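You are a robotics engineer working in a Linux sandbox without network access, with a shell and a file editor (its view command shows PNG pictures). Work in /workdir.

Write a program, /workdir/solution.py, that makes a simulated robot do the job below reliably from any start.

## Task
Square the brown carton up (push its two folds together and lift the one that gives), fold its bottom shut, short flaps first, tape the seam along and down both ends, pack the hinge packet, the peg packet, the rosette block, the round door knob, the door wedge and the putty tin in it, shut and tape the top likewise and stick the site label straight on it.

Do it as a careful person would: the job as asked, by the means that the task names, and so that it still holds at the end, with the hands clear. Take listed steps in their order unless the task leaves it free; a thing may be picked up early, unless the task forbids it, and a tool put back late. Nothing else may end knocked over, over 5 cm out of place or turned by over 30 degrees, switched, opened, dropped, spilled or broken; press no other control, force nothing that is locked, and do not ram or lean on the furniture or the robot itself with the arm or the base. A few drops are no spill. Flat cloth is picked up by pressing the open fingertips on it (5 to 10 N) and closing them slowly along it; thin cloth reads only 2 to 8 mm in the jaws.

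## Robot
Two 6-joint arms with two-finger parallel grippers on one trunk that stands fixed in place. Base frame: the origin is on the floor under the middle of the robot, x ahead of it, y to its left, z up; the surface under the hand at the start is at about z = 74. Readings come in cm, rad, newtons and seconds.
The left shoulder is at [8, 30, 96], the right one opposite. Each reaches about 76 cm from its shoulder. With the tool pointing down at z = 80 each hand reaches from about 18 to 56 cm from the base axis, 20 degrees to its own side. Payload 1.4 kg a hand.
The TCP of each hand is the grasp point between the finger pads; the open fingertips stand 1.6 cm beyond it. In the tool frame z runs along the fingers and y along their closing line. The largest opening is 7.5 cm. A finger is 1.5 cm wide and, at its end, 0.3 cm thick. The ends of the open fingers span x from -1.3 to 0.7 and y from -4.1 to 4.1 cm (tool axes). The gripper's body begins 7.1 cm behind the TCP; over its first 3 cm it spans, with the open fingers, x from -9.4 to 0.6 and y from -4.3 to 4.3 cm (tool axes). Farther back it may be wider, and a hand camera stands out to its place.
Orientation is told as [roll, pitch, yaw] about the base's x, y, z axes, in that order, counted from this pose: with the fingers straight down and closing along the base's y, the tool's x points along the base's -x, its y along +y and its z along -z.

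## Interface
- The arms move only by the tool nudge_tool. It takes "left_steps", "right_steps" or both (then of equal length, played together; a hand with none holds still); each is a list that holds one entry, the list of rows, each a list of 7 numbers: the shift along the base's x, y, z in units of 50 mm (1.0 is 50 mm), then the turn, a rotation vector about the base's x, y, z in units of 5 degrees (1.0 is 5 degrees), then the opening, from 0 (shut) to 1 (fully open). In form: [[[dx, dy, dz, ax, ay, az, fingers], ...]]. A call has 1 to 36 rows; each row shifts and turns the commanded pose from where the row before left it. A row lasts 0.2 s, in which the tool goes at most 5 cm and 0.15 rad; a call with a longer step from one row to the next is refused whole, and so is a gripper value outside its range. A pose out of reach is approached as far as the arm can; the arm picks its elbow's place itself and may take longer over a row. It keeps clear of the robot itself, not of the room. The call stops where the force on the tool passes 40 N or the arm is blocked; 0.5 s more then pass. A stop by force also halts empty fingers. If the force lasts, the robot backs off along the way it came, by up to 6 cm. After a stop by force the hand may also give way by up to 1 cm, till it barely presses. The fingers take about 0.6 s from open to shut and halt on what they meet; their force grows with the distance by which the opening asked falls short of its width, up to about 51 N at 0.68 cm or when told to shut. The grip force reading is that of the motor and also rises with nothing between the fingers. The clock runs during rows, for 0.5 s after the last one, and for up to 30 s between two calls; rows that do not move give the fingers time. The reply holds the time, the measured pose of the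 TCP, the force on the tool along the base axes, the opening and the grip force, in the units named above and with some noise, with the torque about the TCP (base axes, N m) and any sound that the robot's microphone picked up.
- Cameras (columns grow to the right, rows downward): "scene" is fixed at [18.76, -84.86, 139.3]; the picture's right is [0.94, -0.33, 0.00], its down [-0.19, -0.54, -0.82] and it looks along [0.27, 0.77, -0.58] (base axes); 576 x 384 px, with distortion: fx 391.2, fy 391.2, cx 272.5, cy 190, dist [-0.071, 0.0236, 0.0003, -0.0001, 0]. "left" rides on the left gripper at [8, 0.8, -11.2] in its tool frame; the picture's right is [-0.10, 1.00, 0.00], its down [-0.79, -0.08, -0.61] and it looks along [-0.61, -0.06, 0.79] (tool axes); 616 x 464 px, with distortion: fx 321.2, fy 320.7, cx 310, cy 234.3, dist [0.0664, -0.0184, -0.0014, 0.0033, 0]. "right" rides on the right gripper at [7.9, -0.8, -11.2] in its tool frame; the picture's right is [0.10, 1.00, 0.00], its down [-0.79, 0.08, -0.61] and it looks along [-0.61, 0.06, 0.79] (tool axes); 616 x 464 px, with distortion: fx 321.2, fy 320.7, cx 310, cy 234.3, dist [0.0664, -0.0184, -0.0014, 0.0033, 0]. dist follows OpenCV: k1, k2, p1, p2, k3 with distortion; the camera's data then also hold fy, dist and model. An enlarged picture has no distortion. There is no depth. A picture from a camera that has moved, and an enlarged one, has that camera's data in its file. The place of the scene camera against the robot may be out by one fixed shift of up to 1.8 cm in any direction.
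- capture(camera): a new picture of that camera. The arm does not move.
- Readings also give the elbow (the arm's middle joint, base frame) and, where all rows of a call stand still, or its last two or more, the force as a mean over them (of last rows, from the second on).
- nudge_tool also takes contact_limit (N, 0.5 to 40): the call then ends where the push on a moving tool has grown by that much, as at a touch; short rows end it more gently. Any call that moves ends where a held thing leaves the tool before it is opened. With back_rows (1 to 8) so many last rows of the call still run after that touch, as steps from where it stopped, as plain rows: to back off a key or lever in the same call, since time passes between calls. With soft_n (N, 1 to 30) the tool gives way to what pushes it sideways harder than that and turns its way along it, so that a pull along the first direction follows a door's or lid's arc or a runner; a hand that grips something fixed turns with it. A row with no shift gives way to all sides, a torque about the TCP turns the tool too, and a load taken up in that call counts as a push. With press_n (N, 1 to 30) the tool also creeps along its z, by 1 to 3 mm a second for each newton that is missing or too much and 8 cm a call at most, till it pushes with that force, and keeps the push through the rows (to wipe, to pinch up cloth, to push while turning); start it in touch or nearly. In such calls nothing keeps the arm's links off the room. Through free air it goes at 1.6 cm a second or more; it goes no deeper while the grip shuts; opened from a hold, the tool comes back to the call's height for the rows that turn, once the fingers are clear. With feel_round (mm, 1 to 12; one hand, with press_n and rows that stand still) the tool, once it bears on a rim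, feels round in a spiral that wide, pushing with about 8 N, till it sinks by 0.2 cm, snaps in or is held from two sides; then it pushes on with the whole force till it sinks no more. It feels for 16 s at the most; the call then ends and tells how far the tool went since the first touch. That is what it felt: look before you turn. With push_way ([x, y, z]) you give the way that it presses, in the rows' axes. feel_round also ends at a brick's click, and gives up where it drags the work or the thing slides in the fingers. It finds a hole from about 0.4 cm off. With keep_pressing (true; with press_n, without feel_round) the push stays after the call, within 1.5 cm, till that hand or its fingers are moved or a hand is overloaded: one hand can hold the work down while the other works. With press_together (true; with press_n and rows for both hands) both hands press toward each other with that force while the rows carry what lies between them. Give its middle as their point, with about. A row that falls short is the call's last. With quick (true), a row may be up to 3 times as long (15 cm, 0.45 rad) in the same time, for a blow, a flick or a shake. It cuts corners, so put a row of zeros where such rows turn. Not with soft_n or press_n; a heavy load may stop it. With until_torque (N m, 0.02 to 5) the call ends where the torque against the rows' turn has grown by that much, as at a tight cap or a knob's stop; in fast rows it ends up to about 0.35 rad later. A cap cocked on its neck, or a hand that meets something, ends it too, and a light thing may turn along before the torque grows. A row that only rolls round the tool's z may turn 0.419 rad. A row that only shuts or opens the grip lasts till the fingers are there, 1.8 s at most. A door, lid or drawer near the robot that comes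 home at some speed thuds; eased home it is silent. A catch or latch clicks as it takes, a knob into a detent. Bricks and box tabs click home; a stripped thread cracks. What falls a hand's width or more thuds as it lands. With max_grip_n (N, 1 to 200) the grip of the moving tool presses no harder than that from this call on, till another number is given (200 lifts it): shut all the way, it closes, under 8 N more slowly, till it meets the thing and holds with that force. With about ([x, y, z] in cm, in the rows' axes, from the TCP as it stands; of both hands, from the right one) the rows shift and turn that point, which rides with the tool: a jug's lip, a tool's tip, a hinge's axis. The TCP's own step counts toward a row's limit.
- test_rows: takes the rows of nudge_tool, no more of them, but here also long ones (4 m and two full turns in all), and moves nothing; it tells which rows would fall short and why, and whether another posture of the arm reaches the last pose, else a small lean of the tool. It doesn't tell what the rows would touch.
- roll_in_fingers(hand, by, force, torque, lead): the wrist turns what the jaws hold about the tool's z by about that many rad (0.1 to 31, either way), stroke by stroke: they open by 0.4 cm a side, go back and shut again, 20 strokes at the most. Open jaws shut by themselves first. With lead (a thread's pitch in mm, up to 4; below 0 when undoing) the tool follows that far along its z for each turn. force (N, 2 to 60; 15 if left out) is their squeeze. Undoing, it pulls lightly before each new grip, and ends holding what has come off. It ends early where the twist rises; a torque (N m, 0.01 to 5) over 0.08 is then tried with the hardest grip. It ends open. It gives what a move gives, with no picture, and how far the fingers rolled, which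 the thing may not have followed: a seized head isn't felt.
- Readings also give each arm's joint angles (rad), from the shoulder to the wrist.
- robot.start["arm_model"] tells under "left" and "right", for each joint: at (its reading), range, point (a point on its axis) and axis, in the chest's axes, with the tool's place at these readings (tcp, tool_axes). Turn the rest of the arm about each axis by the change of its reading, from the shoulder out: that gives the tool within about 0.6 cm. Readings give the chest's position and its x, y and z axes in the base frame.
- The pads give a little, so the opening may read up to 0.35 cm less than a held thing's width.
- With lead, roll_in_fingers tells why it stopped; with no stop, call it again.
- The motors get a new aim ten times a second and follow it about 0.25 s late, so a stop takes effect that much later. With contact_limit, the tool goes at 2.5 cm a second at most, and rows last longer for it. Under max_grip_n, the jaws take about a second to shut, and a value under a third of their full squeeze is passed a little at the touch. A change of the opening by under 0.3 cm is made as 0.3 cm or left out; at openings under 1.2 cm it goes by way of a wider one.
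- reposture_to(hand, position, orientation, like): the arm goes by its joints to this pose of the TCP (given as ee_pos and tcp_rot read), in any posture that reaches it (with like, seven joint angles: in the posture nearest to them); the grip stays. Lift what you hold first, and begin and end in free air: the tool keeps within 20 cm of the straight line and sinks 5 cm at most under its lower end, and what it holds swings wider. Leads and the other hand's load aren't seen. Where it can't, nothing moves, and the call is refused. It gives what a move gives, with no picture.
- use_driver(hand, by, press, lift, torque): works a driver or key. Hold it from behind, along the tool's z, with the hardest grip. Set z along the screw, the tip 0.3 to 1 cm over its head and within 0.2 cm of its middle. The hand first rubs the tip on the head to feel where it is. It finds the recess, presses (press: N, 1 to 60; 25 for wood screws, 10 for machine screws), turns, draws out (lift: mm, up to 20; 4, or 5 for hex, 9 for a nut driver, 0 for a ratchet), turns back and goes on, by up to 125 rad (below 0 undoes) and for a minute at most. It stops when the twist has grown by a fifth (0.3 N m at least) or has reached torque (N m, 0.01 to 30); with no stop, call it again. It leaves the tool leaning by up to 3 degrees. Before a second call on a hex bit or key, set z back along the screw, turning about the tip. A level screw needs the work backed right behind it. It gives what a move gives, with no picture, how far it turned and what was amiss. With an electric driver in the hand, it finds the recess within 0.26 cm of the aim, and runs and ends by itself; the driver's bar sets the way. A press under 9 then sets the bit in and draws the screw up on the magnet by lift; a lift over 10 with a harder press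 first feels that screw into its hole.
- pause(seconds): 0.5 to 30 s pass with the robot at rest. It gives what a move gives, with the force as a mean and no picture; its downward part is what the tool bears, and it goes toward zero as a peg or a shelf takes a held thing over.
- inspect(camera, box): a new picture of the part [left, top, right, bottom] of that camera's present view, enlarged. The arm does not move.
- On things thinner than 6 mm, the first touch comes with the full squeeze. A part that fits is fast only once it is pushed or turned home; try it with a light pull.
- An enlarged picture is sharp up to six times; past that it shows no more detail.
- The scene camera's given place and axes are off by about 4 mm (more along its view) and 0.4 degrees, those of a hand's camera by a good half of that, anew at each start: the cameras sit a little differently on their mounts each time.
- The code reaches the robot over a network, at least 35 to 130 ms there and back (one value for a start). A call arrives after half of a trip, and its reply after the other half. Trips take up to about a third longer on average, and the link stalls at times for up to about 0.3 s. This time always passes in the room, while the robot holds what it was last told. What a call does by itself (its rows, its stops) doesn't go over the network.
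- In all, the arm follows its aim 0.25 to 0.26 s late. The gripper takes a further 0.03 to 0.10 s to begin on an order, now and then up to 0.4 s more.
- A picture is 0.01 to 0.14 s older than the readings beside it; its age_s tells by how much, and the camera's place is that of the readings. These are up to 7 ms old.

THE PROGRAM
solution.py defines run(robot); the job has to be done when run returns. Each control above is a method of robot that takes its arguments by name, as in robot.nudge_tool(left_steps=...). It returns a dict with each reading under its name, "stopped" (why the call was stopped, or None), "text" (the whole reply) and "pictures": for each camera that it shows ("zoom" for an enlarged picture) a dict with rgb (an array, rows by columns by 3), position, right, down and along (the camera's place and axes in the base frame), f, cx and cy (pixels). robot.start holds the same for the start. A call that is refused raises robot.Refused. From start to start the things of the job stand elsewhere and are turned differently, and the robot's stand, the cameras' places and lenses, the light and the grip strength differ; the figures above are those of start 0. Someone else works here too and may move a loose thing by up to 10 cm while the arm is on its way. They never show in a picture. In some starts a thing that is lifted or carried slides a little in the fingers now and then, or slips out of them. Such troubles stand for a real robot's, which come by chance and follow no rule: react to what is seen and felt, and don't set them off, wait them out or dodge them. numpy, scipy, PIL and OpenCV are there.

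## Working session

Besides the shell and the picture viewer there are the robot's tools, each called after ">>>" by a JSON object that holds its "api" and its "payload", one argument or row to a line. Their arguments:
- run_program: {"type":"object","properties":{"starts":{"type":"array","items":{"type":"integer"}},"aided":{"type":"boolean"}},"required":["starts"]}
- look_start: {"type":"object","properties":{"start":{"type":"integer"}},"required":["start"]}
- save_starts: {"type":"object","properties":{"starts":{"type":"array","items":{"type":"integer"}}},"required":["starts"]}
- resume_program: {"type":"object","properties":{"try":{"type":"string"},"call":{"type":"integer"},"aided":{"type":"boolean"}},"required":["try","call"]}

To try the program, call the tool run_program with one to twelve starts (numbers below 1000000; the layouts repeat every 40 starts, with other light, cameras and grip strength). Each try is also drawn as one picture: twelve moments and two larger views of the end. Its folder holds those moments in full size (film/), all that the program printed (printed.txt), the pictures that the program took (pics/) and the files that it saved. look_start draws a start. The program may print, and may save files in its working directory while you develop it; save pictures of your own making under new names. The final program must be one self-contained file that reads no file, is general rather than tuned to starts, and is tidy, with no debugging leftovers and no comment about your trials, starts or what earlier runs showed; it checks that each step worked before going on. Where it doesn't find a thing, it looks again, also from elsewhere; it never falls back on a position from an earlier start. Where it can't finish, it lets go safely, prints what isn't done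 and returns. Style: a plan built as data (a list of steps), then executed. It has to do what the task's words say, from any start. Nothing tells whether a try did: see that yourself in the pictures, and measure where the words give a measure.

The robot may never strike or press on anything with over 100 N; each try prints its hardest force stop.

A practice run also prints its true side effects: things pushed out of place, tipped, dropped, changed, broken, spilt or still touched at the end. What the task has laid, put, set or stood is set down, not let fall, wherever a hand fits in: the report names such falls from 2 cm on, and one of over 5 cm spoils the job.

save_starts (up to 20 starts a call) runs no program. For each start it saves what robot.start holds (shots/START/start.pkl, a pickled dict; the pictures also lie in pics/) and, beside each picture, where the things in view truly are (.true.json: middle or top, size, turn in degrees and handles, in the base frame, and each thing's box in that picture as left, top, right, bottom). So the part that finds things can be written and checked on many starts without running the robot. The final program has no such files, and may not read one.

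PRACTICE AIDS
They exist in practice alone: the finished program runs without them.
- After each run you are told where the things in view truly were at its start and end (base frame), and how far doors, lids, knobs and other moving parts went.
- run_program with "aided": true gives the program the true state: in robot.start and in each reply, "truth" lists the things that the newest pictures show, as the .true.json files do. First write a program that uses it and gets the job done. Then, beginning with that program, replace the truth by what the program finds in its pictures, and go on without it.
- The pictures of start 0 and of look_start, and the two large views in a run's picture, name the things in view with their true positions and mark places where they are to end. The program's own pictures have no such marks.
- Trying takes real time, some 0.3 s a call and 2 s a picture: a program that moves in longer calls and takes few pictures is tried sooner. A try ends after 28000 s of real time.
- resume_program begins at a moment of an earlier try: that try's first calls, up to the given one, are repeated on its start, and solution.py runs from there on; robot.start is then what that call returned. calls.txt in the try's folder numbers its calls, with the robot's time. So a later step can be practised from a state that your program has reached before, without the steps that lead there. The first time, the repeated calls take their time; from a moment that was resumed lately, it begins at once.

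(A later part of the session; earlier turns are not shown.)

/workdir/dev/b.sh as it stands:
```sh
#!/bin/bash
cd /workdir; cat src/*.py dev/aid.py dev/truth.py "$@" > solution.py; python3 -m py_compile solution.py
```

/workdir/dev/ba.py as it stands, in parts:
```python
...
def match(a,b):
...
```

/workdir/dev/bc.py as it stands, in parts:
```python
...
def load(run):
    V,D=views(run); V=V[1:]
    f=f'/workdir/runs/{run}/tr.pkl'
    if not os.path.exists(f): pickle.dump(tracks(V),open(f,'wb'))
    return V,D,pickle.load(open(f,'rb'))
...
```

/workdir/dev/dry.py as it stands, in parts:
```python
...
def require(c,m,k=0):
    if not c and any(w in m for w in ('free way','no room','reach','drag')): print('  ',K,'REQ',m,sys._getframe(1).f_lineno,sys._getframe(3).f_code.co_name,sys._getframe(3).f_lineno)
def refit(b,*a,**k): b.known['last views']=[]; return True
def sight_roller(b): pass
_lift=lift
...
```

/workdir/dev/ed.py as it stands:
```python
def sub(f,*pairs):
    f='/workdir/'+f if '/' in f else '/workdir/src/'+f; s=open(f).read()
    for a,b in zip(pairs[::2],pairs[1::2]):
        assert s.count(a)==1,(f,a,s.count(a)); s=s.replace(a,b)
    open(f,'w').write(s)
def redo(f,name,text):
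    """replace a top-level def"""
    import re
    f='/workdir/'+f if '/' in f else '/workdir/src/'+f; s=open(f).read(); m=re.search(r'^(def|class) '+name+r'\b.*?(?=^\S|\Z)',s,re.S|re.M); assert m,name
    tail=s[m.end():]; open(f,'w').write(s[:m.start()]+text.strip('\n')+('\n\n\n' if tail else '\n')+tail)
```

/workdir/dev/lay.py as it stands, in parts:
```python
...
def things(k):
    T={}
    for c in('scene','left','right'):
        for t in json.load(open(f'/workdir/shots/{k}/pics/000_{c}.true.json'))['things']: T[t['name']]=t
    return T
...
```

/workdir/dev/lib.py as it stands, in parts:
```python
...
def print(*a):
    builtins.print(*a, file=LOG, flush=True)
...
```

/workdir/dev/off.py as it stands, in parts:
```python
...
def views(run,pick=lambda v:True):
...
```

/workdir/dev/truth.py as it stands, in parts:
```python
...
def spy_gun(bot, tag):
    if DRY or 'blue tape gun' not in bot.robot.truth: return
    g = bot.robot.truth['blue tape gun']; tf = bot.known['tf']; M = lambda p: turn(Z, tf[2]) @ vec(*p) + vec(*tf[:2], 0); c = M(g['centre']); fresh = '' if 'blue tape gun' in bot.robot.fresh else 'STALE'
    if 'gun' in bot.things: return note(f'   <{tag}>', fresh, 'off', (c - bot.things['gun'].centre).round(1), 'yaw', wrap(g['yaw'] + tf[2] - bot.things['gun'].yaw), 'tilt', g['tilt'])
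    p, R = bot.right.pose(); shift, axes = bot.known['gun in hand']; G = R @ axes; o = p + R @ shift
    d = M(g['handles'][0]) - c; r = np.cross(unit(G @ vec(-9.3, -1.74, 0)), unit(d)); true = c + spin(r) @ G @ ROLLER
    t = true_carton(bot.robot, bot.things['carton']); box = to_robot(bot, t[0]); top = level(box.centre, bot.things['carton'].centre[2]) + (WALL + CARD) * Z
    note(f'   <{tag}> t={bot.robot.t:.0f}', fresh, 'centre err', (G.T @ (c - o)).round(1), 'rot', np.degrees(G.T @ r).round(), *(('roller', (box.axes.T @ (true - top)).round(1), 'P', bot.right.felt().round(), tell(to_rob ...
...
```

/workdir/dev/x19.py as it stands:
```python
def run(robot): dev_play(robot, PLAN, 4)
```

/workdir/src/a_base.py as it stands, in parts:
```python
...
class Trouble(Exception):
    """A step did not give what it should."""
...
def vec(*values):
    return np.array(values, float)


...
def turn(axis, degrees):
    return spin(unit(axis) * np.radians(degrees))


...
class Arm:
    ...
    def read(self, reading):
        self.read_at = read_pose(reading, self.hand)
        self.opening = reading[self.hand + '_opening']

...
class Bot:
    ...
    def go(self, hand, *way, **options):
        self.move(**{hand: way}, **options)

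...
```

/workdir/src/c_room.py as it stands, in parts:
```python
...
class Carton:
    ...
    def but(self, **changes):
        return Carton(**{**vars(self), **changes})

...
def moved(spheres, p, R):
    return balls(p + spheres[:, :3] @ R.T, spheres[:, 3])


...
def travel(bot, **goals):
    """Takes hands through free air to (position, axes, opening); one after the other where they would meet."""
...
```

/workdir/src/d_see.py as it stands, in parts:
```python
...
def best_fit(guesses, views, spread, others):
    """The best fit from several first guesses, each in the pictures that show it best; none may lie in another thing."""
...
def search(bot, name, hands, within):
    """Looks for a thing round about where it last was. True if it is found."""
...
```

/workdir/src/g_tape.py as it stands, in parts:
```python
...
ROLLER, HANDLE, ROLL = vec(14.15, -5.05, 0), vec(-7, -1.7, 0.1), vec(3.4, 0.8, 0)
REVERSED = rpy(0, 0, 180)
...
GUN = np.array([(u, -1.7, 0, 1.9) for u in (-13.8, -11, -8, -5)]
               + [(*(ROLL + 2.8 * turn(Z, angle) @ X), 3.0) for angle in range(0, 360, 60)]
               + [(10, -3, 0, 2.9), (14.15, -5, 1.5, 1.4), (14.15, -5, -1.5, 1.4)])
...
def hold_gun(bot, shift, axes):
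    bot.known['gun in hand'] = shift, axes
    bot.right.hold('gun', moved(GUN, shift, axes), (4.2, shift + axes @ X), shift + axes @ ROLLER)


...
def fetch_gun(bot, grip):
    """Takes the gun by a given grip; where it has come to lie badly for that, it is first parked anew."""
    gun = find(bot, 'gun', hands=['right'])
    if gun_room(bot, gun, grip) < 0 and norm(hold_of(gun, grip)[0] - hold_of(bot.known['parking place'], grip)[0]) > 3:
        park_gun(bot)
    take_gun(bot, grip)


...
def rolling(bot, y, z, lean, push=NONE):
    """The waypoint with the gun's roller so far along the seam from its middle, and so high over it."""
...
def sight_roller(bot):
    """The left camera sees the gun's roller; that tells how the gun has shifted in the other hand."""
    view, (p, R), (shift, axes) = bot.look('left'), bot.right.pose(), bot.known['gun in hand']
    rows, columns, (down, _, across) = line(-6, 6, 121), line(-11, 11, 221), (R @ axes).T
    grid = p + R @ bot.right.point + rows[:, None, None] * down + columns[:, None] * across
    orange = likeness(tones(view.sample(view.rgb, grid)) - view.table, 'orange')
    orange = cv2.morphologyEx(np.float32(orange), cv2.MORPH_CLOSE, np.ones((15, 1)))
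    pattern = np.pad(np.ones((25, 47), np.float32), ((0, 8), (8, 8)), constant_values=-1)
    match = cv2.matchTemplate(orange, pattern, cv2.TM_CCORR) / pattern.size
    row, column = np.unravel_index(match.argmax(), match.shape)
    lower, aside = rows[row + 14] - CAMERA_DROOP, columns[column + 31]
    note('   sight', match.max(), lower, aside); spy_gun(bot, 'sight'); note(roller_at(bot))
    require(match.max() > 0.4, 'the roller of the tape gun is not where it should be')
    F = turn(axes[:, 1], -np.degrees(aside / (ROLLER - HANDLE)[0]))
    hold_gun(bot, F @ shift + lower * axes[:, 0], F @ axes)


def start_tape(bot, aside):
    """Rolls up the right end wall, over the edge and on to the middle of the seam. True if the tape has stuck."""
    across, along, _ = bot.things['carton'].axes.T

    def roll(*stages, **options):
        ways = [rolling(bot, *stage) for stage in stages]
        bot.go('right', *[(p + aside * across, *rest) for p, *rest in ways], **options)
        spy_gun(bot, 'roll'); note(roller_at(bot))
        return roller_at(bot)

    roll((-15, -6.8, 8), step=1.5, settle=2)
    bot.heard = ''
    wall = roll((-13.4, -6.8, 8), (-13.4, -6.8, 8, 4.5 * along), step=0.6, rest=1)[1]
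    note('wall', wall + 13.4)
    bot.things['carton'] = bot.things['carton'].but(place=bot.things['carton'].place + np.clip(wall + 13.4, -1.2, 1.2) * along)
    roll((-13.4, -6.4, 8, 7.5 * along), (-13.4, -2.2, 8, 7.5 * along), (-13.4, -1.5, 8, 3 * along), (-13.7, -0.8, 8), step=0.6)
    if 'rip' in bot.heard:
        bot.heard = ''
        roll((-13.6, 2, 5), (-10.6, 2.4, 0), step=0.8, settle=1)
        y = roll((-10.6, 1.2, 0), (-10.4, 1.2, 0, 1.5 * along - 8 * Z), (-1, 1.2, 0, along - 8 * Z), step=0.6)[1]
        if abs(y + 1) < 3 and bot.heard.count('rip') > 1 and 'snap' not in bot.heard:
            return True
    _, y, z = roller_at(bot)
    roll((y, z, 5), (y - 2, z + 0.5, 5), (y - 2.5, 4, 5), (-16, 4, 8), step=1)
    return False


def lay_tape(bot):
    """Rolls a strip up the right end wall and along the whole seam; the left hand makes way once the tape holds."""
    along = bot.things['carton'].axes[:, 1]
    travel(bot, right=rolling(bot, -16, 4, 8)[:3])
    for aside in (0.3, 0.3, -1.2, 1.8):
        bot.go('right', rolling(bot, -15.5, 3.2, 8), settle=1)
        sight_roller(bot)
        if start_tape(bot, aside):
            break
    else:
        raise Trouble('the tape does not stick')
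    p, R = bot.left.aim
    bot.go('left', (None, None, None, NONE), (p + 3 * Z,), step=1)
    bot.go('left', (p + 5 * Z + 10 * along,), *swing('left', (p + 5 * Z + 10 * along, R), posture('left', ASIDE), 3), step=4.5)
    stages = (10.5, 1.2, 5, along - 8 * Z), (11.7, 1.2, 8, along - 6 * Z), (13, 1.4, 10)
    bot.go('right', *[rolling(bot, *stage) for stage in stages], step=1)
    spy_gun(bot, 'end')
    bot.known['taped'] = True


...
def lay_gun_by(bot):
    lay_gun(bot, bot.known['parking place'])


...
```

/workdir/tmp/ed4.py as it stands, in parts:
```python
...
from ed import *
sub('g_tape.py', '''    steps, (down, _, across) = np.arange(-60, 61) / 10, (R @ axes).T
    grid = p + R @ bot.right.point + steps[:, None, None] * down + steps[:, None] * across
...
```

View /workdir/runs/132_start291/film.png

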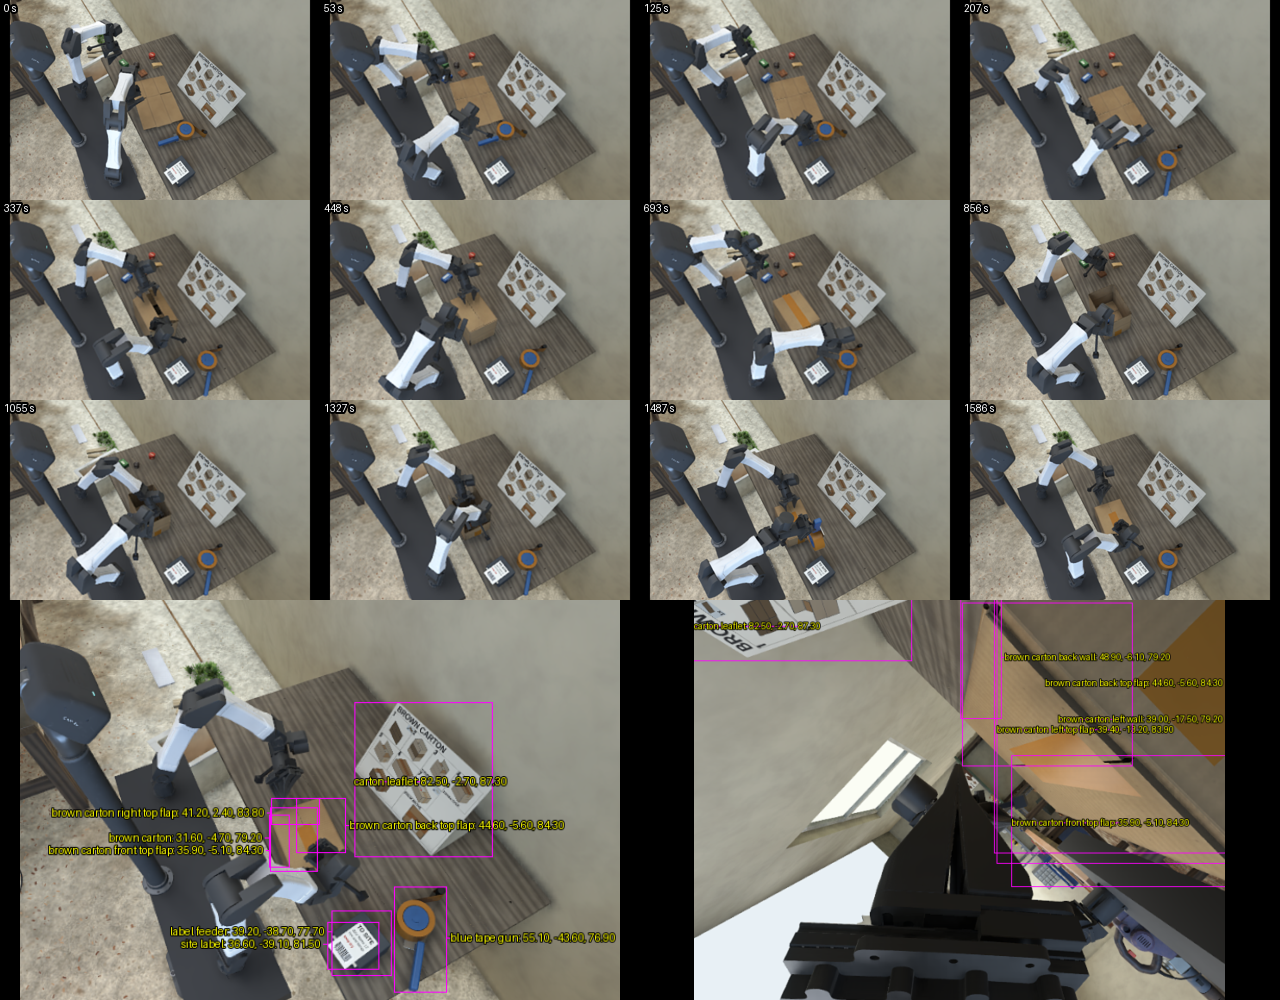

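```bash
cd /workdir; python3 - <<'E'
import glob,re
rows=[]
for f in sorted(glob.glob('runs/1[0-3]*/log.txt')):
    L=open(f).read().split('\n'); first=True
    for i,l in enumerate(L):
        if l.startswith('== ') : first=True
        m=re.match(r'\s+sight (\S+) (\S+) (\S+)',l)
        if m and first:
            first=False; n=1; res='?'
            for l2 in L[i+1:]:
                if re.match(r'\s+sight ',l2): n+=1
                if l2.startswith('== '): res='ok'; break
                if l2.startswith('FAILED'): res='FAIL'; break
            rows.append((f[5:-8],*map(float,m.groups()),n,res,re.search(r'rot \[[^\]]*\]',L[i+1]).group(0) if 'rot' in L[i+1] else ''))
import numpy as np
A=np.array([r[1:4] for r in rows]); print(len(A),np.percentile(A,[1,5,50,95,99],axis=0).round(2))
for r in rows:
    if abs(r[3])>2.5 or abs(r[2])>1.8 or r[1]<0.6 or r[4]>1 or r[5]!='ok': print(r)
E
sed -n '/== 4 bring/,/== 5 square_up/p' runs/132_start322/log.txt | cut -c1-200; sed -n '/== 37 check_packed/,/== 40 /p' runs/132_start324/log.txt | cut -c1-200
```

```text
340 [[ 0.51 -1.97 -2.82]
 [ 0.65 -1.4  -1.61]
 [ 0.74 -0.8  -0.2 ]
 [ 0.8  -0.3   0.5 ]
 [ 0.82 -0.14  0.7 ]]
('101_start14', 0.62, -0.8, -0.9, 4, 'FAIL', 'rot [-0.  1. -0.]')
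('101_start19', 0.75, -1.1, -0.2, 2, 'ok', 'rot [-0.  1.  0.]')
('107_start42', 0.71, -1.1, 0.2, 4, 'FAIL', 'rot [-0.  2. -0.]')
('107_start42', 0.74, -0.9, 0.1, 4, 'FAIL', 'rot [-0.  1. -1.]')
('111_start82', 0.79, -1.3, 0.1, 4, 'FAIL', 'rot [-0.  1. -0.]')
('111_start87', 0.75, -0.6, -2.2, 4, 'ok', 'rot [-1.  7. -0.]')
('111_start89', 0.75, -0.5, 0.2, 2, 'ok', 'rot [-0.  1. -0.]')
('111_start89', 0.71, -0.7, -2.7, 1, 'ok', 'rot [-2.  9.  0.]')
('111_start91', 0.71, -0.9, -0.5, 2, 'ok', 'rot [-0.  2.  0.]')
('111_start99', 0.06, -2.2, -2.9, 4, 'FAIL', 'rot [-3. 17.  1.]')
('116_start45', 0.73, -0.8, 0.0, 2, 'ok', 'rot [-0.  2. -1.]')
('123_start174', 0.78, -0.7, -0.9, 4, 'ok', 'rot [-0.  2. -1.]')
('129_start260', -0.03, -4.8, -3.4, 4, 'FAIL', 'rot [-5. 25.  1.]')
('132_start291', 0.12, -4.6, -5.3, 1, 'FAIL', 'rot [-5. 25.  0.]')
('132_start291', 0.44, -3.4, -7.1, 4, 'FAIL', 'rot [-4. 20.  1.]')
('132_start333', 0.77, -1.0, 0.1, 2, 'ok', 'rot [-0.  2. -0.]')
== 4 bring_carton t=185.8 call=80 cpu=6 mb=467
   seen xy=[49.1  5.4] yaw=1 skew=-88 up=[0 0 0 0] m=0.10[  0.48   0.94 154.8 ] | err [ 0.1 -0.2] 1 sk 0 fl [0 0 0 0] lo [0 0 0 0]
low -0.1 11.74
ledge 0.1 0.84
pressed 0.27
at fold [0.25 0.48 0.29]
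   <40> t=218 xy=[50.   9.2] yaw=-1 skew=-88 up=[0 0 0 0] lo=[0 0 0 0] op 0.0 5.01
   <90> t=221 xy=[50.   9.1] yaw=-1 skew=-88 up=[0 0 0 0] lo=[0 0 0 0] op 0.0 5.01
   <139> t=224 xy=[50.   9.1] yaw=-1 skew=-88 up=[0 0 0 0] lo=[0 0 0 0] op 0.0 5.01
   seen xy=[49.7 10.9] yaw=-2 skew=-52 up=[-1 -2  5 -6] m=0.06[  0.28   0.76 286.75] | err [-0.3  1.8] -2 sk 36 fl [-1  0  4 -6] lo [0 0 0 0]
FAILED in 5 square_up t=239 call=106 Trouble('the carton has not stayed open')  | require:38 < square_up:1433
[fail] t=239 l p=[ 34.9  32.2 106.9] dp=[-0.2 -0.   0.5] dR=[ 1. -1.  0.] P=[ 0.2  0.1 -0.6] op=7.5 q=[-14  -3  88  81  61 -65] lag=[-1  0 -1  1 -1 -1]
[fail] t=239 r p=[ 35.1  -7.4 106.3] dp=[ 0.   0.2 -0.1] dR=[-0. -0.  0.] P=[ 0.5  0.1 -0.5] op=7.5 q=[ 35   4  84  62  80 -17] lag=[ 0 -1  2  0  0 -1]
   seen xy=[49.7  8.8] yaw=-1 skew=-87 up=[ 2 -1  3  0] m=0.12[  0.69   0.93 244.11] | err [-0.2 -0.4] -0 sk 1 fl [2 0 3 0] lo [0 0 0 0]
== -1 recover t=256.9 call=115 cpu=3 mb=472
touch {'left': (0, 15, 0), 'right': (0, 15, 0)} [2.425, 2.425]
   seen xy=[49.8  9.1] yaw=-2 skew=-87 up=[ 2 -1  3  0] m=0.10[  0.46   0.97 141.25] | err [-0.2 -0. ] -1 sk 1 fl [ 2 -1  0  0] lo [0 0 0 0]
touch {'left': (0, 15, 0), 'right': (0, 15, 0)} [2.425, 2.425]
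low {'left': 0.40077968563582544, 'right': 0.27335540758367927}
[low] t=278 l p=[50.  31.4 75.7] dp=[ 0.   0.3 -0. ] dR=[ 0. -0.  0.] P=[-0.2 -0.5 -2.6] op=0.0 q=[-2 46 92 27 89 -3] lag=[ 0  2  1  0  1 -1]
[low] t=278 r p=[ 48.6 -12.7  75.6] dp=[-0.2  0.1 -0. ] dR=[-0. -0.  0.] P=[ 0.2 -0.3 -3.6] op=0.0 q=[22 50 84 32 96 23] lag=[ 0  2  1 -1  0 -1]
   <nip> t=280 xy=[50.   9.3] yaw=-1 skew=-88 up=[0 0 3 0] lo=[0 0 0 0] op 0.0 0.0
[nip] t=280 l p=[50.  29.8 76. ] dp=[ 0.1 -0.3  0. ] dR=[ 0. -0. -0.] P=[-0.2 -2.1  0.1] op=0.0 q=[ 0 46 92 27 90 -1] lag=[ 1 -1  1  0 -3  1]
[nip] t=280 r p=[ 48.6 -11.4  75.9] dp=[-0.1  0.5  0.1] dR=[ 0. -0.  0.] P=[ 0.6  2.2 -1.1] op=0.0 q=[24 51 82 33 96 24] lag=[ 1  1 -1 -1 -2  1]
   <slid> t=282 xy=[49.5  5.8] yaw=1 skew=-88 up=[0 0 3 0] lo=[0 0 0 0] op 0.0 0.0
[slid] t=282 l p=[49.  26.2 75.9] dp=[ 0.4  0.1 -0. ] dR=[-0. -1. -0.] P=[-0.4 -3.2  0.4] op=0.0 q=[ 5 44 95 25 91  5] lag=[ 1 -2  2 -1 -2  2]
[slid] t=282 r p=[ 48.7 -15.   75.8] dp=[ 0.1  0.9 -0.1] dR=[ 2. -0.  0.] P=[-0.1  1.6 -0.1] op=0.0 q=[19 48 88 29 93 18] lag=[ 0 -2  1 -2 -2 -1]
   seen xy=[49.3  5.8] yaw=1 skew=-87 up=[ 2 -1  3  0] m=0.12[  0.69   0.94 280.94] | err [-0.2  0.1] 0 sk 1 fl [2 0 3 0] lo [0 0 0 0]
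== 4 bring_carton t=290.4 call=133 cpu=6 mb=503
   seen xy=[49.3  5.5] yaw=1 skew=-87 up=[ 2 -1  3  0] m=0.11[  0.55   0.94 159.49] | err [-0.1 -0.3] 0 sk 1 fl [ 2 -1  3  0] lo [0 0 0 0]
low -0.17 17.53
ledge 0.08 0.74
pressed 0.33
at fold [0.33 0.49 0.21]
   <40> t=322 xy=[49.9  7.9] yaw=1 skew=-57 up=[0 0 0 0] lo=[0 0 0 0] op 0.0 5.04
   <90> t=325 xy=[49.8 14.9] yaw=1 skew=-2 up=[2 0 0 0] lo=[0 0 0 0] op 0.0 5.01
   <139> t=328 xy=[49.7 21.1] yaw=1 skew=45 up=[2 0 0 0] lo=[0 0 0 0] op 0.0 5.01
   seen xy=[50.4 13. ] yaw=2 skew=-15 up=[-4  0  3 -5] m=0.10[  0.54   0.89 222.75] | err [-0.2  0.1] 0 sk -0 fl [-4  0  0 -4] lo [0 0 0 0]
== 5 square_up t=341.3 call=159 cpu=5 mb=503
== 37 check_packed t=1151.0 call=565 cpu=0 mb=525
   seen xy=[39.9 -0.3] yaw=-0 skew=1 up=[7 2 2 5] m=0.09[  0.44   0.82 183.5 ] | err [0.2 0.1] -0 sk -1 fl [7 3 1 4] lo [90 90 90 90]
set by round door knob (0, 25, 0.0) 0 [53.27 38.34 75.95] 10
   seen round door knob [61.2 41.9] 0 m=0.11[ 0.83  0.68 24.3 ] | err [0.4 0.1] 0
sunk 0.22
[low] t=1177 l p=[60.8 42.3 76.5] dp=[-0.1  0.4 -0.3] dR=[1. 0. 0.] P=[ 0.3 -0.2  0.4] op=4.67 q=[-13  65  55  36  85 -12] lag=[ 0 -2 -1  0  0  0]
   <shut> t=1177 round  err [-0.4  0.2] dz 0.0 yaw 0 tilt 0 op 4.67
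   <down> t=1184 round  err [-0.3  0.2] dz 0.0 yaw 0 tilt 0 op 4.67
put in round door knob (60, 0, 0.0)
   seen round door knob [53.5 38.6] 10 m=0.12[ 0.84  0.74 28.39] | err [0.4 0.1] 0
sunk -1.46
[low] t=1209 l p=[53.3 38.2 74.9] dp=[-0.2 -0.3 -0. ] dR=[-1.  0. -0.] P=[ 0.3  0.5 -0.2] op=4.55 q=[-14  68  53  60  90  56] lag=[ 0 -1  0  0  0  0]
   <shut> t=1209 round  err [-0.6 -0.1] dz 0.0 yaw 0 tilt 0 op 4.55
   seen xy=[39.7 -0.5] yaw=-1 skew=1 up=[ 7 -3  2  5] m=0.07[  0.48   0.62 129.91] | err [ 0.1 -0.1] -1 sk -1 fl [ 7 -1  1  4] lo [90 90 90 90]
   <above> t=1226 round  err [-0.8 -0.3] dz 3.0 yaw 0 tilt 11 op 4.55
   <down> t=1228 round  err [-0.5 -0.3] dz -0.0 yaw 0 tilt 11 op 4.55
[down] t=1228 l p=[43.  -0.3 79.9] dp=[ 0.   0.  -0.3] dR=[ 0. -0.  0.] P=[-0.1  0.   0.8] op=4.55 q=[ 45  56  65  53  97 -45] lag=[ 0  1  1 -1  0 -1]
   <in> t=1236 round  err [-0.4 -0.2] dz -0.4 yaw 0 tilt 3 op 5.65
   <in> t=1236 xy=[39.6 -0.4] yaw=-0 skew=2 up=[ 0 -1  1  1] lo=[90 90 90 90] op 5.65 7.5
== 38 pack_one t=1236.2 call=618 cpu=5 mb=525
   inside round door knob -0.01 [ 0.59  0.42 24.12] [-0.41  0.26  0.  ]
   inside round door knob -0.01 [ 0.43  0.45 51.17] [-0.43  0.16  0.  ]
   inside round door knob -0.01 [ 0.48  0.45 75.05] [-0.41  0.3   0.  ]
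   anywhere round door knob -0.0 [ 3.82 -1.2   2.37] [-85.   0.]
FAILED in 39 check_packed t=1250 call=626 Doubt('the round door knob is not seen in the carton')  | require:38 < check_packed:2205
[fail] t=1250 l p=[ 36.2   7.6 101.7] dp=[ 0.  -0.  -0.1] dR=[ 0.  0. -0.] P=[ 0.3 -0.1  0.1] op=7.5 q=[ 38  26  63  82  85 -27] lag=[ 0  1 -1  0  0 -1]
[fail] t=1250 r p=[ 26.4 -19.9 103.3] dp=[0.5 0.2 0.2] dR=[ 0. -1. -0.] P=[-0.4 -0.2 -0.5] op=7.5 q=[ 19 -26 115  64  72 -31] lag=[0 0 0 0 0 0]
   seen xy=[39.7 -0.5] yaw=-0 skew=1 up=[6 0 2 6] m=0.09[  0.52   0.8  182.33] | err [ 0.1 -0.1] 0 sk -1 fl [6 2 1 5] lo [90 90 90 90]
== -1 recover t=1273.5 call=634 cpu=2 mb=525
   inside round door knob 0.02 [ 0.59  0.48 24.7 ] [-0.57  0.22  0.  ]
== 39 check_packed t=1280.3 call=638 cpu=0 mb=525
   <over> t=1319 xy=[39.7 -0.4] yaw=-0 skew=2 up=[153 141   2   6] lo=[90 90 90 90] op 7.5 7.5
   seen xy=[39.6 -0.3] yaw=-1 skew=1 up=[100  91   4  -1] m=0.09[  0.45   0.84 192.39] | err [-0.   0.1] -0 sk -1 fl [ 7  5  3 -2] lo [90 90 90 90]
== 40 fold_short_flaps t=1326.2 call=645 cpu=2 mb=525
```

```bash
cd /workdir; cat > tmp/r4.py <<'E'
import sys; sys.path.insert(0,'/workdir/dev')
from off import *
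import re
for run in ['132_start291','131_start291','129_start241','129_start260','115_start25','111_start91','111_start89']:
    try:
        V,D=views(run,lambda v:v.tag=='recover')
        S=pickle.load(open(f'/workdir/runs/{run}/state.pkl','rb'))
    except Exception as e: print(run,e); continue
    L=open(f'/workdir/runs/{run}/log.txt').read().split('\n')
    for i,l in enumerate(L):
        m=re.match(r'== -1 recover t=(\S+)',l)
        if not m: continue
        t=float(m[1]); g=re.search(r'xy=\[\s*(\S+)\s+(\S+?)\s*\] yaw=(\S+) skew=(\S+) up=\[([^\]]*)\]',L[i-1])
        if not g: continue
        up=np.array(g[5].split(),float)
        if not (up[0]>70 and 30<up[2]<80): continue
        vs=[v for v in V if t-3<v.t<=t+.1]
        snapb=min(S.items(),key=lambda kv:abs(kv[0]-t))[1]; th=snapb['things']
        box=th['carton'].but(place=vec(float(g[1]),float(g[2]),74),yaw=float(g[3]),skew=float(g[4]),upper=up)
        oth=[x for n,x in th.items() if n!='carton']
        print(run,t,len(vs),up,[round(float(best_fit([b],vs,[.6,.6,3],oth)[1]),3) for b in (box,box.but(upper=[90]*4))],L[i-1][-60:])
E
timeout 400 python3 tmp/r4.py
```

```text
132_start291 414.9 2 [90. 90. 52. 54.] [0.1, 0.086] 48.21] | err [0.1 0.1] -0 sk 0 fl [-5 -6 -2  1] lo [0 0 0 0]
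132_start291 1519.7 2 [90. 90. 57. 51.] [0.081, 0.086] rr [ 0.1 -0. ] 0 sk -1 fl [ -2   0 -33 -39] lo [90 90 90 90]
132_start291 1548.1 2 [90. 90. 53. 52.] [0.081, 0.086] rr [ 0.1 -0. ] 0 sk -1 fl [ -2   0 -37 -38] lo [90 90 90 90]
132_start291 1576.5 2 [90. 90. 58. 52.] [0.083, 0.087] rr [ 0.1 -0. ] 0 sk -1 fl [ -2   0 -32 -39] lo [90 90 90 90]
131_start291 480.2 2 [90. 90. 52. 54.] [0.103, 0.093] 265.94] | err [0.1 0. ] 0 sk 0 fl [-5 -6 -2  1] lo [0 0 0 0]
131_start291 508.4 2 [90. 90. 53. 56.] [0.086, 0.083] 98.41] | err [0.1 0.1] -0 sk 1 fl [-5 -6  0 13] lo [0 0 0 0]
131_start291 524.6 2 [90. 90. 53. 55.] [0.083, 0.083] 90.42] | err [0.1 0.1] -0 sk 1 fl [-5 -6  0 12] lo [0 0 0 0]
129_start241 348.0 2 [90. 90. 45. 36.] [0.091, 0.087] 95.06] | err [0.2 0. ] -0 sk 0 fl [-6 -5  3  1] lo [0 0 0 0]
115_start25 288.9 2 [90. 90. 45. 36.] [0.098, 0.088] 191.67] | err [0. 0.] -0 sk -0 fl [-6 -5  3  1] lo [1 0 0 0]
111_start91 285.8 2 [90. 90. 44. 35.] [0.094, 0.084] 6.16] | err [0.1 0. ] -0 sk -1 fl [-5 -6  2  1] lo [0 0 1 0]
111_start89 1126.8 2 [90. 90. 50. 53.] [0.088, 0.083] | err [-0.  -0.2] -0 sk -1 fl [-3  2 -3  0] lo [90 90 90 90]
```

```bash
cd /workdir; python3 - <<'E'
import glob,re
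for run in ['111_start87','123_start174','107_start42','111_start82','101_start14','132_start333','111_start89','116_start45','111_start91','111_start99','129_start260']:
    L=open(f'runs/{run}/log.txt').read().split('\n'); out=[];cur=[]
    for l in L:
        if re.match(r'\s+sight ',l): cur.append('\n      S'+l.strip()[5:])
        elif cur and 'heard' in l: cur.append('{'+re.search(r'heard: (.*?) \|',l)[1].replace(' ','')+'}')
        elif cur and '<roll>' in l:
            m=re.search(r'roller \[([^\]]*)\]',l); cur.append('('+','.join(m[1].split())+')')
        elif cur and (l.startswith('== ') or l.startswith('FAILED')):
            if sum(c.startswith('\n') for c in cur)>1: print(run,l[:60],' '.join(cur))
            cur=[]
E
```

```text
111_start87 == 13 lay_tape t=495.6 call=285 cpu=1 mb=513 
      S 0.75 -0.6 -2.2 (-0.9,-15.9,-7.6) (-0.9,-13.8,-1.1) (-0.8,-17.1,4.3) 
      S 0.75 0.1 -0.1 (-1.,-15.9,-7.2) (-1.,-13.9,-0.9) (-0.7,-17.1,4.7) 
      S 0.74 0.0 0.0 (-2.1,-15.8,-6.2) (-2.1,-14.1,-1.2) (-2.1,-17.,4.9) 
      S 0.74 0.1 0.0 (0.8,-15.8,-6.8) {rip,rip} (0.8,-13.8,-0.) (0.8,-11.3,3.) {rip,rip,rip} (0.7,-2.1,0.9) {rip,rip}
123_start174 == 39 lay_tape t=1157.8 call=577 cpu=1 mb=516 
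      S 0.78 -0.7 -0.9 (-1.1,-14.6,-6.) (-1.8,-13.5,-6.9) {rip} (-0.9,-12.9,0.3) (-1.3,-10.,3.) {snap,rip} (-1.3,-0.7,0.9) {snap} (-0.6,-15.5,5.7) 
      S 0.73 0.0 -0.1 (-2.,-14.6,-7.1) (-2.2,-13.7,-7.5) (-1.3,-13.6,-0.4) (-1.1,-15.6,5.2) 
      S 0.76 0.1 0.0 (-2.7,-14.,-5.9) (-3.8,-13.8,-7.5) (-3.,-13.7,-0.5) (-2.7,-15.6,5.) 
      S 0.75 0.1 0.2 (0.8,-14.6,-5.3) {rip} (0.1,-13.6,-6.8) {snap,rip,rip} (1.1,-12.8,0.5) (0.7,-9.9,3.6) {rip,rip,rip} (0.6,-0.8,0.8) {rip,rip}
107_start42 FAILED in 13 lay_tape t=340 call=189 Trouble('the tape does  
      S 0.71 -1.1 0.2 (0.7,-13.8,-7.3) (0.7,-13.3,-0.7) (0.8,-15.8,4.) 
      S 0.61 -1.2 0.3 (1.,-14.6,-8.3) (1.,-13.5,-1.6) (0.9,-16.,3.) 
      S 0.3 -5.8 0.0 (-0.5,-14.6,-8.6) (-0.3,-13.6,-1.7) (-0.4,-15.6,3.1) 
      S 0.52 -1.1 -0.1 (2.5,-14.5,-8.9) (2.4,-13.8,-3.) (2.7,-15.7,2.3)
107_start42 FAILED in 13 lay_tape t=518 call=275 Trouble('the tape does  
      S 0.74 -0.9 0.1 (1.3,-14.,-6.6) {rip} (1.4,-13.5,-0.9) (0.7,-8.1,3.1) {snap} (0.9,2.3,2.6) (0.5,-13.9,4.1) 
      S 0.67 -0.5 0.3 (1.5,-13.9,-6.9) {rip} (1.5,-13.7,-1.) (1.,-12.9,1.9) {snap} (0.9,2.2,2.6) (0.6,-13.5,3.7) 
      S 0.68 0.3 0.4 (-0.3,-13.7,-7.1) {rip} (-0.1,-13.5,-1.) (-0.7,-9.3,2.8) {snap} (-0.4,2.,2.5) (-0.6,-13.7,4.) 
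      S 0.69 0.1 0.1 (2.6,-14.,-6.9) (2.8,-13.6,-0.7) (3.2,-15.,4.6)
111_start82 FAILED in 22 lay_tape t=506 call=240 Trouble('the tape does  
      S 0.79 -1.3 0.1 (0.9,-14.3,-6.7) {rip} (0.9,-13.6,-1.2) (0.5,-10.,1.9) {snap,rip,rip,rip} (0.7,-1.,0.9) {snap} (0.9,-16.1,4.2) 
      S 0.75 0.0 0.0 (0.7,-14.4,-7.3) {rip} (0.7,-13.4,-1.2) (0.3,-9.6,1.) {snap,rip,rip,rip} (1.1,0.2,0.9) {snap} (0.6,-15.6,3.5) 
      S 0.72 0.6 0.3 (-0.7,-14.5,-7.3) {rip} (-0.6,-13.7,-1.6) (-0.8,-9.7,1.9) {snap,rip,rip,rip} (-0.6,-0.9,0.9) {snap} (-0.3,-16.1,4.5) 
      S 0.8 0.2 0.0 (2.3,-14.7,-7.4) (2.5,-13.7,-1.1) (2.7,-16.1,3.6)
101_start14 FAILED in 39 lay_tape t=1002 call=460 Trouble('the tape does 
      S 0.62 -0.8 -0.9 (0.,-14.9,-6.9) {rip} (-0.6,-13.5,-0.8) (-0.6,-10.2,2.2) {snap} (-2.5,-2.5,-2.6) (-0.2,-16.2,5.1) 
      S 0.64 -0.1 -0.1 (0.,-14.8,-6.9) {rip} (-0.9,-13.4,-0.8) (-0.7,-10.1,2.1) {snap} (-2.7,-2.2,-3.) (-0.2,-15.9,5.1) 
      S 0.54 0.1 0.0 (-1.4,-14.7,-6.6) (-1.8,-13.3,-0.2) (-2.1,-16.,5.) 
      S 0.59 0.0 0.1 (1.8,-14.6,-6.4) {rip} (1.1,-13.3,-0.2) (0.9,-11.8,1.7) (-0.1,-13.1,0.1) {snap} (1.8,-15.5,4.9)
132_start333 == 54 lay_tape t=1319.0 call=623 cpu=0 mb=517 
      S 0.77 -1.0 0.1 (1.8,-14.3,-6.) {rip} (1.3,-13.6,-6.8) {rip} (1.7,-13.1,0.1) (1.3,-10.3,2.2) {snap,rip,rip,rip} (1.1,-0.5,0.9) {snap} (1.5,-15.6,4.7) 
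      S 0.76 0.0 0.1 (1.3,-14.6,-6.6) {rip} (1.,-13.5,-7.4) {rip,snap,rip,rip} (1.5,-13.5,-0.7) (1.2,-10.1,2.6) {rip,rip,rip} (1.3,-0.4,0.9) {rip,rip}
111_start89 == 22 lay_tape t=481.9 call=227 cpu=0 mb=505 
      S 0.75 -0.5 0.2 (0.4,-14.2,-7.3) {rip} (0.3,-13.5,-1.) (-0.,-9.8,1.9) {snap,rip,rip,rip} (0.3,-0.9,0.9) {snap} (0.3,-15.5,4.5) 
      S 0.75 0.0 0.1 (0.7,-14.4,-7.) {rip} (0.6,-13.5,-1.) (0.2,-9.7,2.) {rip,rip,rip} (0.6,-0.7,0.9) {rip,rip}
116_start45 == 39 lay_tape t=1184.4 call=631 cpu=0 mb=484 
      S 0.73 -0.8 0.0 (0.8,-14.7,-6.3) {rip} (1.,-13.5,-6.8) {rip,snap,rip} (-0.1,-14.,-1.9) (0.1,-10.4,1.9) {snap,rip,rip,rip} (0.4,0.1,0.9) {snap} (0.5,-15.5,4.3) 
      S 0.76 0.5 0.2 (0.6,-14.6,-6.3) {rip} (0.5,-13.5,-7.) {snap,rip} (0.1,-13.5,-1.3) (0.4,-10.,2.7) {rip,rip,rip} (0.8,-1.2,0.9) {rip,rip}
111_start91 == 22 lay_tape t=525.2 call=241 cpu=0 mb=503 
      S 0.71 -0.9 -0.5 (0.4,-14.6,-6.8) {rip} (-0.1,-13.6,-1.1) (-0.1,-9.7,2.4) {snap,rip,rip,rip} (-0.2,-0.1,0.9) {snap} (0.1,-16.2,4.9) 
      S 0.77 0.1 0.0 (0.,-14.8,-7.2) {rip} (-0.2,-13.6,-0.9) (-0.5,-9.8,2.) {rip,rip,rip,rip} (-0.6,-0.4,0.8) {rip,rip}
111_start99 FAILED in 22 lay_tape t=481 call=246 Trouble('the tape does  
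      S 0.06 -2.2 -2.9 (6.4,-14.8,-5.2) (6.4,-12.5,1.7) (6.6,-16.2,6.7) 
      S 0.14 -2.2 -2.9 (6.,-14.9,-5.5) (6.2,-13.,1.4) (6.7,-16.1,6.3) 
      S 0.15 -2.5 -2.9 (4.9,-14.8,-5.1) (4.5,-13.3,1.) (4.9,-16.,6.) 
      S 0.11 -1.3 -2.9 (7.8,-15.1,-4.8) (7.8,-12.7,1.7) (8.2,-16.,6.8)
129_start260 FAILED in 22 lay_tape t=632 call=300 Trouble('the tape does  
      S -0.03 -4.8 -3.4 (10.3,-15.1,-3.9) (10.2,-12.9,-3.9) (10.1,-11.8,2.4) (10.6,-15.3,7.8) 
      S -0.05 -4.9 -3.1 (10.1,-13.9,-4.2) (10.4,-13.2,-4.2) (10.4,-10.9,2.9) (10.8,-15.,8.) 
      S -0.07 -4.2 -3.0 (8.5,-13.9,-4.7) (8.6,-13.7,-4.8) (8.5,-11.5,2.6) (9.2,-15.7,7.8) 
      S -0.06 -4.3 -3.2 (11.6,-14.3,-3.8) (11.4,-9.2,-2.7) (10.1,-10.5,2.1) (10.9,-14.4,7.8)
```

```bash
cd /workdir; cat > tmp/e2.py <<'E'
import sys; sys.path.insert(0,'/workdir/dev')
from ed import *
sub('g_tape.py', '''    """The left camera sees the gun's roller; that tells how the gun has shifted in the other hand."""''',
 '''    """The left camera sees the gun's roller; that tells how the gun has shifted in the other hand. False if too far."""''',
 """    require(match.max() > 0.4, 'the roller of the tape gun is not where it should be')
    F = turn(axes[:, 1], -np.degrees(aside / (ROLLER - HANDLE)[0]))
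    hold_gun(bot, F @ shift + lower * axes[:, 0], F @ axes)
""", """    if match.max() < 0.48 or abs(aside) > 3.5:
        drooping = turn(axes[:, 1], 22)
        bot.right.held = np.vstack([bot.right.held, moved(GUN, drooping @ shift, drooping @ axes)])
        return False
    F = turn(axes[:, 1], -np.degrees(aside / (ROLLER - HANDLE)[0]))
    hold_gun(bot, F @ shift + lower * axes[:, 0], F @ axes)
    return True


def present_gun(bot):
    \"\"\"Brings the gun over the right end of the carton. Where it has slid in the fingers, it is laid by and taken anew.\"\"\"
    for _ in range(4):
        travel(bot, right=rolling(bot, -16, 4, 8)[:3])
        bot.go('right', rolling(bot, -15.5, 3.2, 8), settle=1)
        if sight_roller(bot):
            return
        lay_gun_by(bot)
        fetch_gun(bot, REVERSED)
    raise Trouble('the roller of the tape gun is not where it should be')
""", """        if abs(y + 1) < 3 and bot.heard.count('rip') > 1 and 'snap' not in bot.heard:
            return True
""", """        if abs(y + 1) < 3 and bot.heard.count('rip') > 1:
            bot.known['taped'] = True
            if 'snap' not in bot.heard:
                return True
""", """    along = bot.things['carton'].axes[:, 1]
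    travel(bot, right=rolling(bot, -16, 4, 8)[:3])
    for aside in (0.3, 0.3, -1.2, 1.8):
        bot.go('right', rolling(bot, -15.5, 3.2, 8), settle=1)
        sight_roller(bot)
        if start_tape(bot, aside):
            break
""", """    along, asides = bot.things['carton'].axes[:, 1], [0.3, 0.3, -1.2, 1.8, 0.3]
    for _ in range(5):
        present_gun(bot)
        if start_tape(bot, asides[0]):
            break
        if not bot.heard:
            del asides[0]
""", """    spy_gun(bot, 'end')
    bot.known['taped'] = True
""", """    spy_gun(bot, 'end')
""")
E
python3 tmp/e2.py; sed -i 's/^def sight_roller(b): pass/def sight_roller(b): return True/' dev/dry.py; python3 - <<'E'
import sys; sys.path.insert(0,'/workdir/dev')
from off import *
# direction check of the droop: the roller should go down when the gun lies flat
axes=REVERSED.T; shift=-axes@HANDLE
for a in (0,22):
    F=turn(axes[:,1],a); print(a,(REVERSED@(F@shift+F@axes@ROLLER)).round(1))
E
grep -n "^== \(12\|44\) \|^== 4[0-3] " runs/132_start291/log.txt
```

```text
0 [21.2 -3.4 -0.1]
22 [19.6 -3.3 -8. ]
65:== 12 fetch_gun t=369.4 call=169 cpu=1 mb=540
90:== 12 fetch_gun t=483.4 call=222 cpu=3 mb=540
292:== 40 fold_short_flaps t=1334.4 call=644 cpu=2 mb=540
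302:== 41 fold_long_flaps t=1367.3 call=661 cpu=1 mb=540
306:== 44 fetch_gun t=1390.9 call=674 cpu=1 mb=540
```

```bash
cd /workdir; echo "def run(robot): dev_play(robot, PLAN[:6], 4)" > dev/x20.py; dev/b.sh dev/x20.py
```

```text
(no output)
```

>>> {"api": "resume_program", "payload": {
  "try": "132_start291",
  "call": 169,
  "aided": true
}}

```text
start 291: the program ran to its end; ended at 498 s after 58 calls; force stops 0; side effects: none; picture: runs/133_start291/film.png
truly, at the start (base frame, cm): brown carton middle [51.2, 20.5, 74.2], turned -100.0 degrees; hinge packet middle [40.1, 39.3, 75.4], turned 23.0 degrees; brown carton inside top [46.8, 21.3, 82.8], turned -100.0 degrees; peg packet middle [43.7, 54.0, 75.7], turned 103.0 degrees; rosette block middle [52.8, 38.5, 75.2], turned 99.0 degrees; round door knob middle [51.9, 47.8, 75.9], turned 76.0 degrees; door wedge middle [66.9, 41.5, 75.5], turned 0.0 degrees; putty tin middle [67.4, 51.9, 75.7], turned 117.0 degrees; site label middle [36.6, -39.1, 81.5], turned -82.0 degrees; brown carton back bottom flap middle [39.0, 5.3, 75.2], turned to 0.0 degrees (shut 90.0, open 0.0); brown carton right bottom flap middle [38.8, 1.8, 74.5], turned to -0.0 degrees (shut 90.0, open 0.0); brown carton back wall middle [48.3, 3.8, 75.2], turned to 178.0 degrees (shut 90.0, open 0.0); brown carton left bottom flap middle [42.9, 25.5, 74.9], turned to 0.0 degrees (shut 90.0, open 0.0); brown carton front bottom flap middle [41.9, 22.1, 74.2], turned to 0.0 degrees (shut 90.0, open 0.0); brown carton left wall middle [51.8, 24.0, 74.9], turned to 2.0 degrees (shut 90.0, open 0.0); brown carton back top flap middle [57.5, 2.2, 75.2], turned to 0.0 degrees (shut 90.0, open 0.0)
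truly, at the end (base frame, cm): brown carton middle [31.8, -4.7, 87.6], turned -92.0 degrees; hinge packet middle [40.1, 39.3, 75.4], turned 23.0 degrees; brown carton inside top [40.5, -5.0, 92.1], turned -92.0 degrees; peg packet middle [43.7, 54.0, 75.7], turned 103.0 degrees; rosette block middle [52.8, 38.5, 75.2], turned 99.0 degrees; round door knob middle [51.9, 47.8, 75.9], turned 76.0 degrees; door wedge middle [66.9, 41.5, 75.5], turned 0.0 degrees; putty tin middle [67.4, 51.9, 75.7], turned 117.0 degrees; site label middle [36.6, -39.1, 81.5], turned -82.0 degrees; label feeder middle [39.2, -38.7, 77.7], turned -82.0 degrees; brown carton right wall middle [40.0, -17.4, 87.6], turned to 88.5 degrees (shut 90.0, open 0.0); brown carton right bottom flap middle [40.3, -13.1, 91.8], turned to 96.3 degrees (shut 90.0, open 0.0); brown carton right top flap middle [40.0, -17.4, 78.7], turned to -0.0 degrees (shut 90.0, open 0.0); blue tape gun middle [54.7, -43.5, 76.9], turned 46.0 degrees; brown carton front bottom flap middle [36.2, -4.8, 92.7], turned to 90.5 degrees (shut 90.0, open 0.0); brown carton left wall middle [41.0, 6.9, 87.6], turned to 88.5 degrees (shut 90.0, open 0.0)
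truly, parts that move: brown carton back bottom flap turns from 90 (shut) to 0 (open) degrees: 0 at the start, -1.6 to 90.5 on the way, 90.4 at the end; brown carton right bottom flap turns from 90 (shut) to 0 (open) degrees: -0 at the start, -1 to 165.3 on the way, 96.3 at the end; brown carton back wall turns from 90 (shut) to 0 (open) degrees: 178 at the start, 45 to 178 on the way, 91.5 at the end; brown carton left bottom flap turns from 90 (shut) to 0 (open) degrees: 0 at the start, 0 to 162.9 on the way, 96.1 at the end; brown carton front bottom flap turns from 90 (shut) to 0 (open) degrees: 0 at the start, -0.2 to 90.5 on the way, 90.5 at the end; brown carton left wall turns from 90 (shut) to 0 (open) degrees: 2 at the start, 2 to 135 on the way, 88.5 at the end; brown carton back top flap turns from 90 (shut) to 0 (open) degrees: 0 at the start, 0 to 0.5 on the way, 0.5 at the end; brown carton left top flap turns from 90 (shut) to 0 (open) degrees: 0 at the start, 0 to 0 on the way, 0 at the end
```

```bash
cd /workdir; cat runs/133_*/log.txt | cut -c1-190
```

```text
resumed /workdir/runs/132_start291/index.pkl 369.4 0.07 fetch_gun
   sight 0.14 -4.9 -5.4
   <sight> t=381  centre err [-1.2  0.2 -4.3] rot [-5. 25.  1.] roller [  9.9 -16.2   4.4] P [-1. -1.  2.] xy=[39.9 -5.1] yaw=-2 skew=-2 up=[95 96 90 90] lo=[0 0 0 0]
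[ -0.06 -15.42   2.36]
   <over> t=389  centre err [-0.1 -0.2 -3. ] rot [-2. 12. -0.]
   <laid>  off [ 2.2 -0.6  0. ] yaw -6.55 tilt 0
   seen gun [ 55.8 -43.5] 39 m=0.10[ 0.61  0.76 65.69] | err [0.1 0.4] -1
   seen gun [ 55.9 -43.7] 39 m=0.06[ 0.32  0.71 35.74] | err [0.2 0.2] -1
   <taken> t=415  centre err [-0.3  0.1 -0. ] rot [ 0. -0. -0.]
   sight 0.8 -0.9 0.1
   <sight> t=429  centre err [-0.4  0.2  0.6] rot [-0.  1. -0.] roller [ -0.2 -15.9   3.6] P [ 2.  1. -1.] xy=[39.9 -5.2] yaw=-2 skew=-2 up=[95 96 90 90] lo=[0 0 0 0]
[  0.12 -15.69   3.15]
   <roll> t=433  centre err [0.4 0.1 0.4] rot [-0.  1. -0.] roller [  0.4 -15.   -7.5] P [-2. -0.  3.] xy=[39.9 -5.2] yaw=-2 skew=-2 up=[95 96 90 90] lo=[0 0 0 0]
[  0.45 -14.97  -7.03]
   <roll> t=435  centre err [0.5 0.4 0.4] rot [-0.  2.  1.] roller [ -0.  -13.6  -8.1] P [-2.  3.  4.] xy=[39.9 -5.2] yaw=-2 skew=-2 up=[95 96 90 90] lo=[0 0 0 0]
[  0.   -13.09  -7.49]
wall 0.31
   !! t=438 heard: rip || 
   <roll> t=438  centre err [0.4 0.1 0.4] rot [-0.  2.  0.] roller [  0.8 -13.5  -0.7] P [-0.  0.  0.] xy=[39.9 -5.2] yaw=-2 skew=-2 up=[95 96 90 90] lo=[0 0 0 0]
[  0.79 -13.63  -0.28]
   <roll> t=442  centre err [0.4 0.2 0.5] rot [-0.  2.  0.] roller [  0.5 -10.6   2.7] P [-0.  0.  1.] xy=[39.9 -5.2] yaw=-2 skew=-2 up=[95 96 90 90] lo=[0 0 0 0]
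[  0.55 -10.6    3.16]
   !! t=447 heard: rip, rip, rip || 
   <roll> t=447  centre err [0.3 0.3 0.3] rot [-0.  2. -0.] roller [ 0.7 -0.9  0.9] P [-2.  0. -5.] xy=[39.9 -5.2] yaw=-2 skew=-2 up=[96 96 90 90] lo=[0 0 0 0]
[ 0.45 -0.83  1.11]
   !! t=459 heard: rip, rip || 
   <end> t=459  centre err [0.4 0.3 0.3] rot [-0.  2.  0.] roller [ 0.3 12.7  1.1] P [-1. -0.  2.] xy=[39.9 -5.2] yaw=-2 skew=-2 up=[96 96 90 90] lo=[0 0 0 0]
== 13 lay_tape t=458.6 call=208 cpu=2 mb=168
   <cut> t=461  centre err [0.3 0.2 0.2] rot [-0.  2.  0.] roller [ 0.6 15.2 -0.2] P [-0. -0.  0.] xy=[39.9 -5.2] yaw=-2 skew=-2 up=[96 96 90 90] lo=[0 0 0 0]
   <cut> t=462  centre err [0.3 0.3 0.2] rot [-0.  2.  1.] roller [ 0.6 15.  -1. ] P [ 0. -0.  0.] xy=[39.9 -5.2] yaw=-2 skew=-2 up=[96 96 90 90] lo=[0 0 0 0]
   !! t=463 heard: snap || 
   <cut> t=463  centre err [0.4 0.2 0.2] rot [-0.  2.  0.] roller [ 0.5 15.4 -1.5] P [ 0. -0. -0.] xy=[39.9 -5.1] yaw=-2 skew=-2 up=[96 96 90 90] lo=[0 0 0 0]
== 14 cut_tape t=467.1 call=213 cpu=0 mb=168
   <over> t=475  centre err [ 0.5  0.3 -0.2] rot [-0.  1.  1.]
   <laid>  off [ 0.9 -0.1  0. ] yaw 0.45 tilt 0
== 15 lay_gun_by t=479.8 call=219 cpu=0 mb=168
   seen xy=[39.9 -5.3] yaw=-1 skew=-1 up=[90 90 90 90] m=0.08[  0.44   0.74 147.54] | err [ 0. -0.] 1 sk 0 fl [-6 -6  0  0] lo [0 0 0 0]
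   tape left [99 99 99 99 99 99]
   tape right [-48 -49 -52 -51 -50 -51]
   tape left [ 99  99  99  99  99 -51 -53 -52 -53 -52 -50 -51 -52 -51 -50 -50 -50 -49 -49 -48]
   tape right [-48 -47 -46 -49 -46 -46 -47 -47 -48 -46 -45 -46 -42 -43 -44 -41 -40 -40 -40  99]
== 16 check_strip t=489.8 call=221 cpu=2 mb=223
== 17 let_go t=498.1 call=227 cpu=0 mb=223
ALL DONE
```

```bash
cd /workdir; dev/b.sh dev/x19.py
```

```text
(no output)
```

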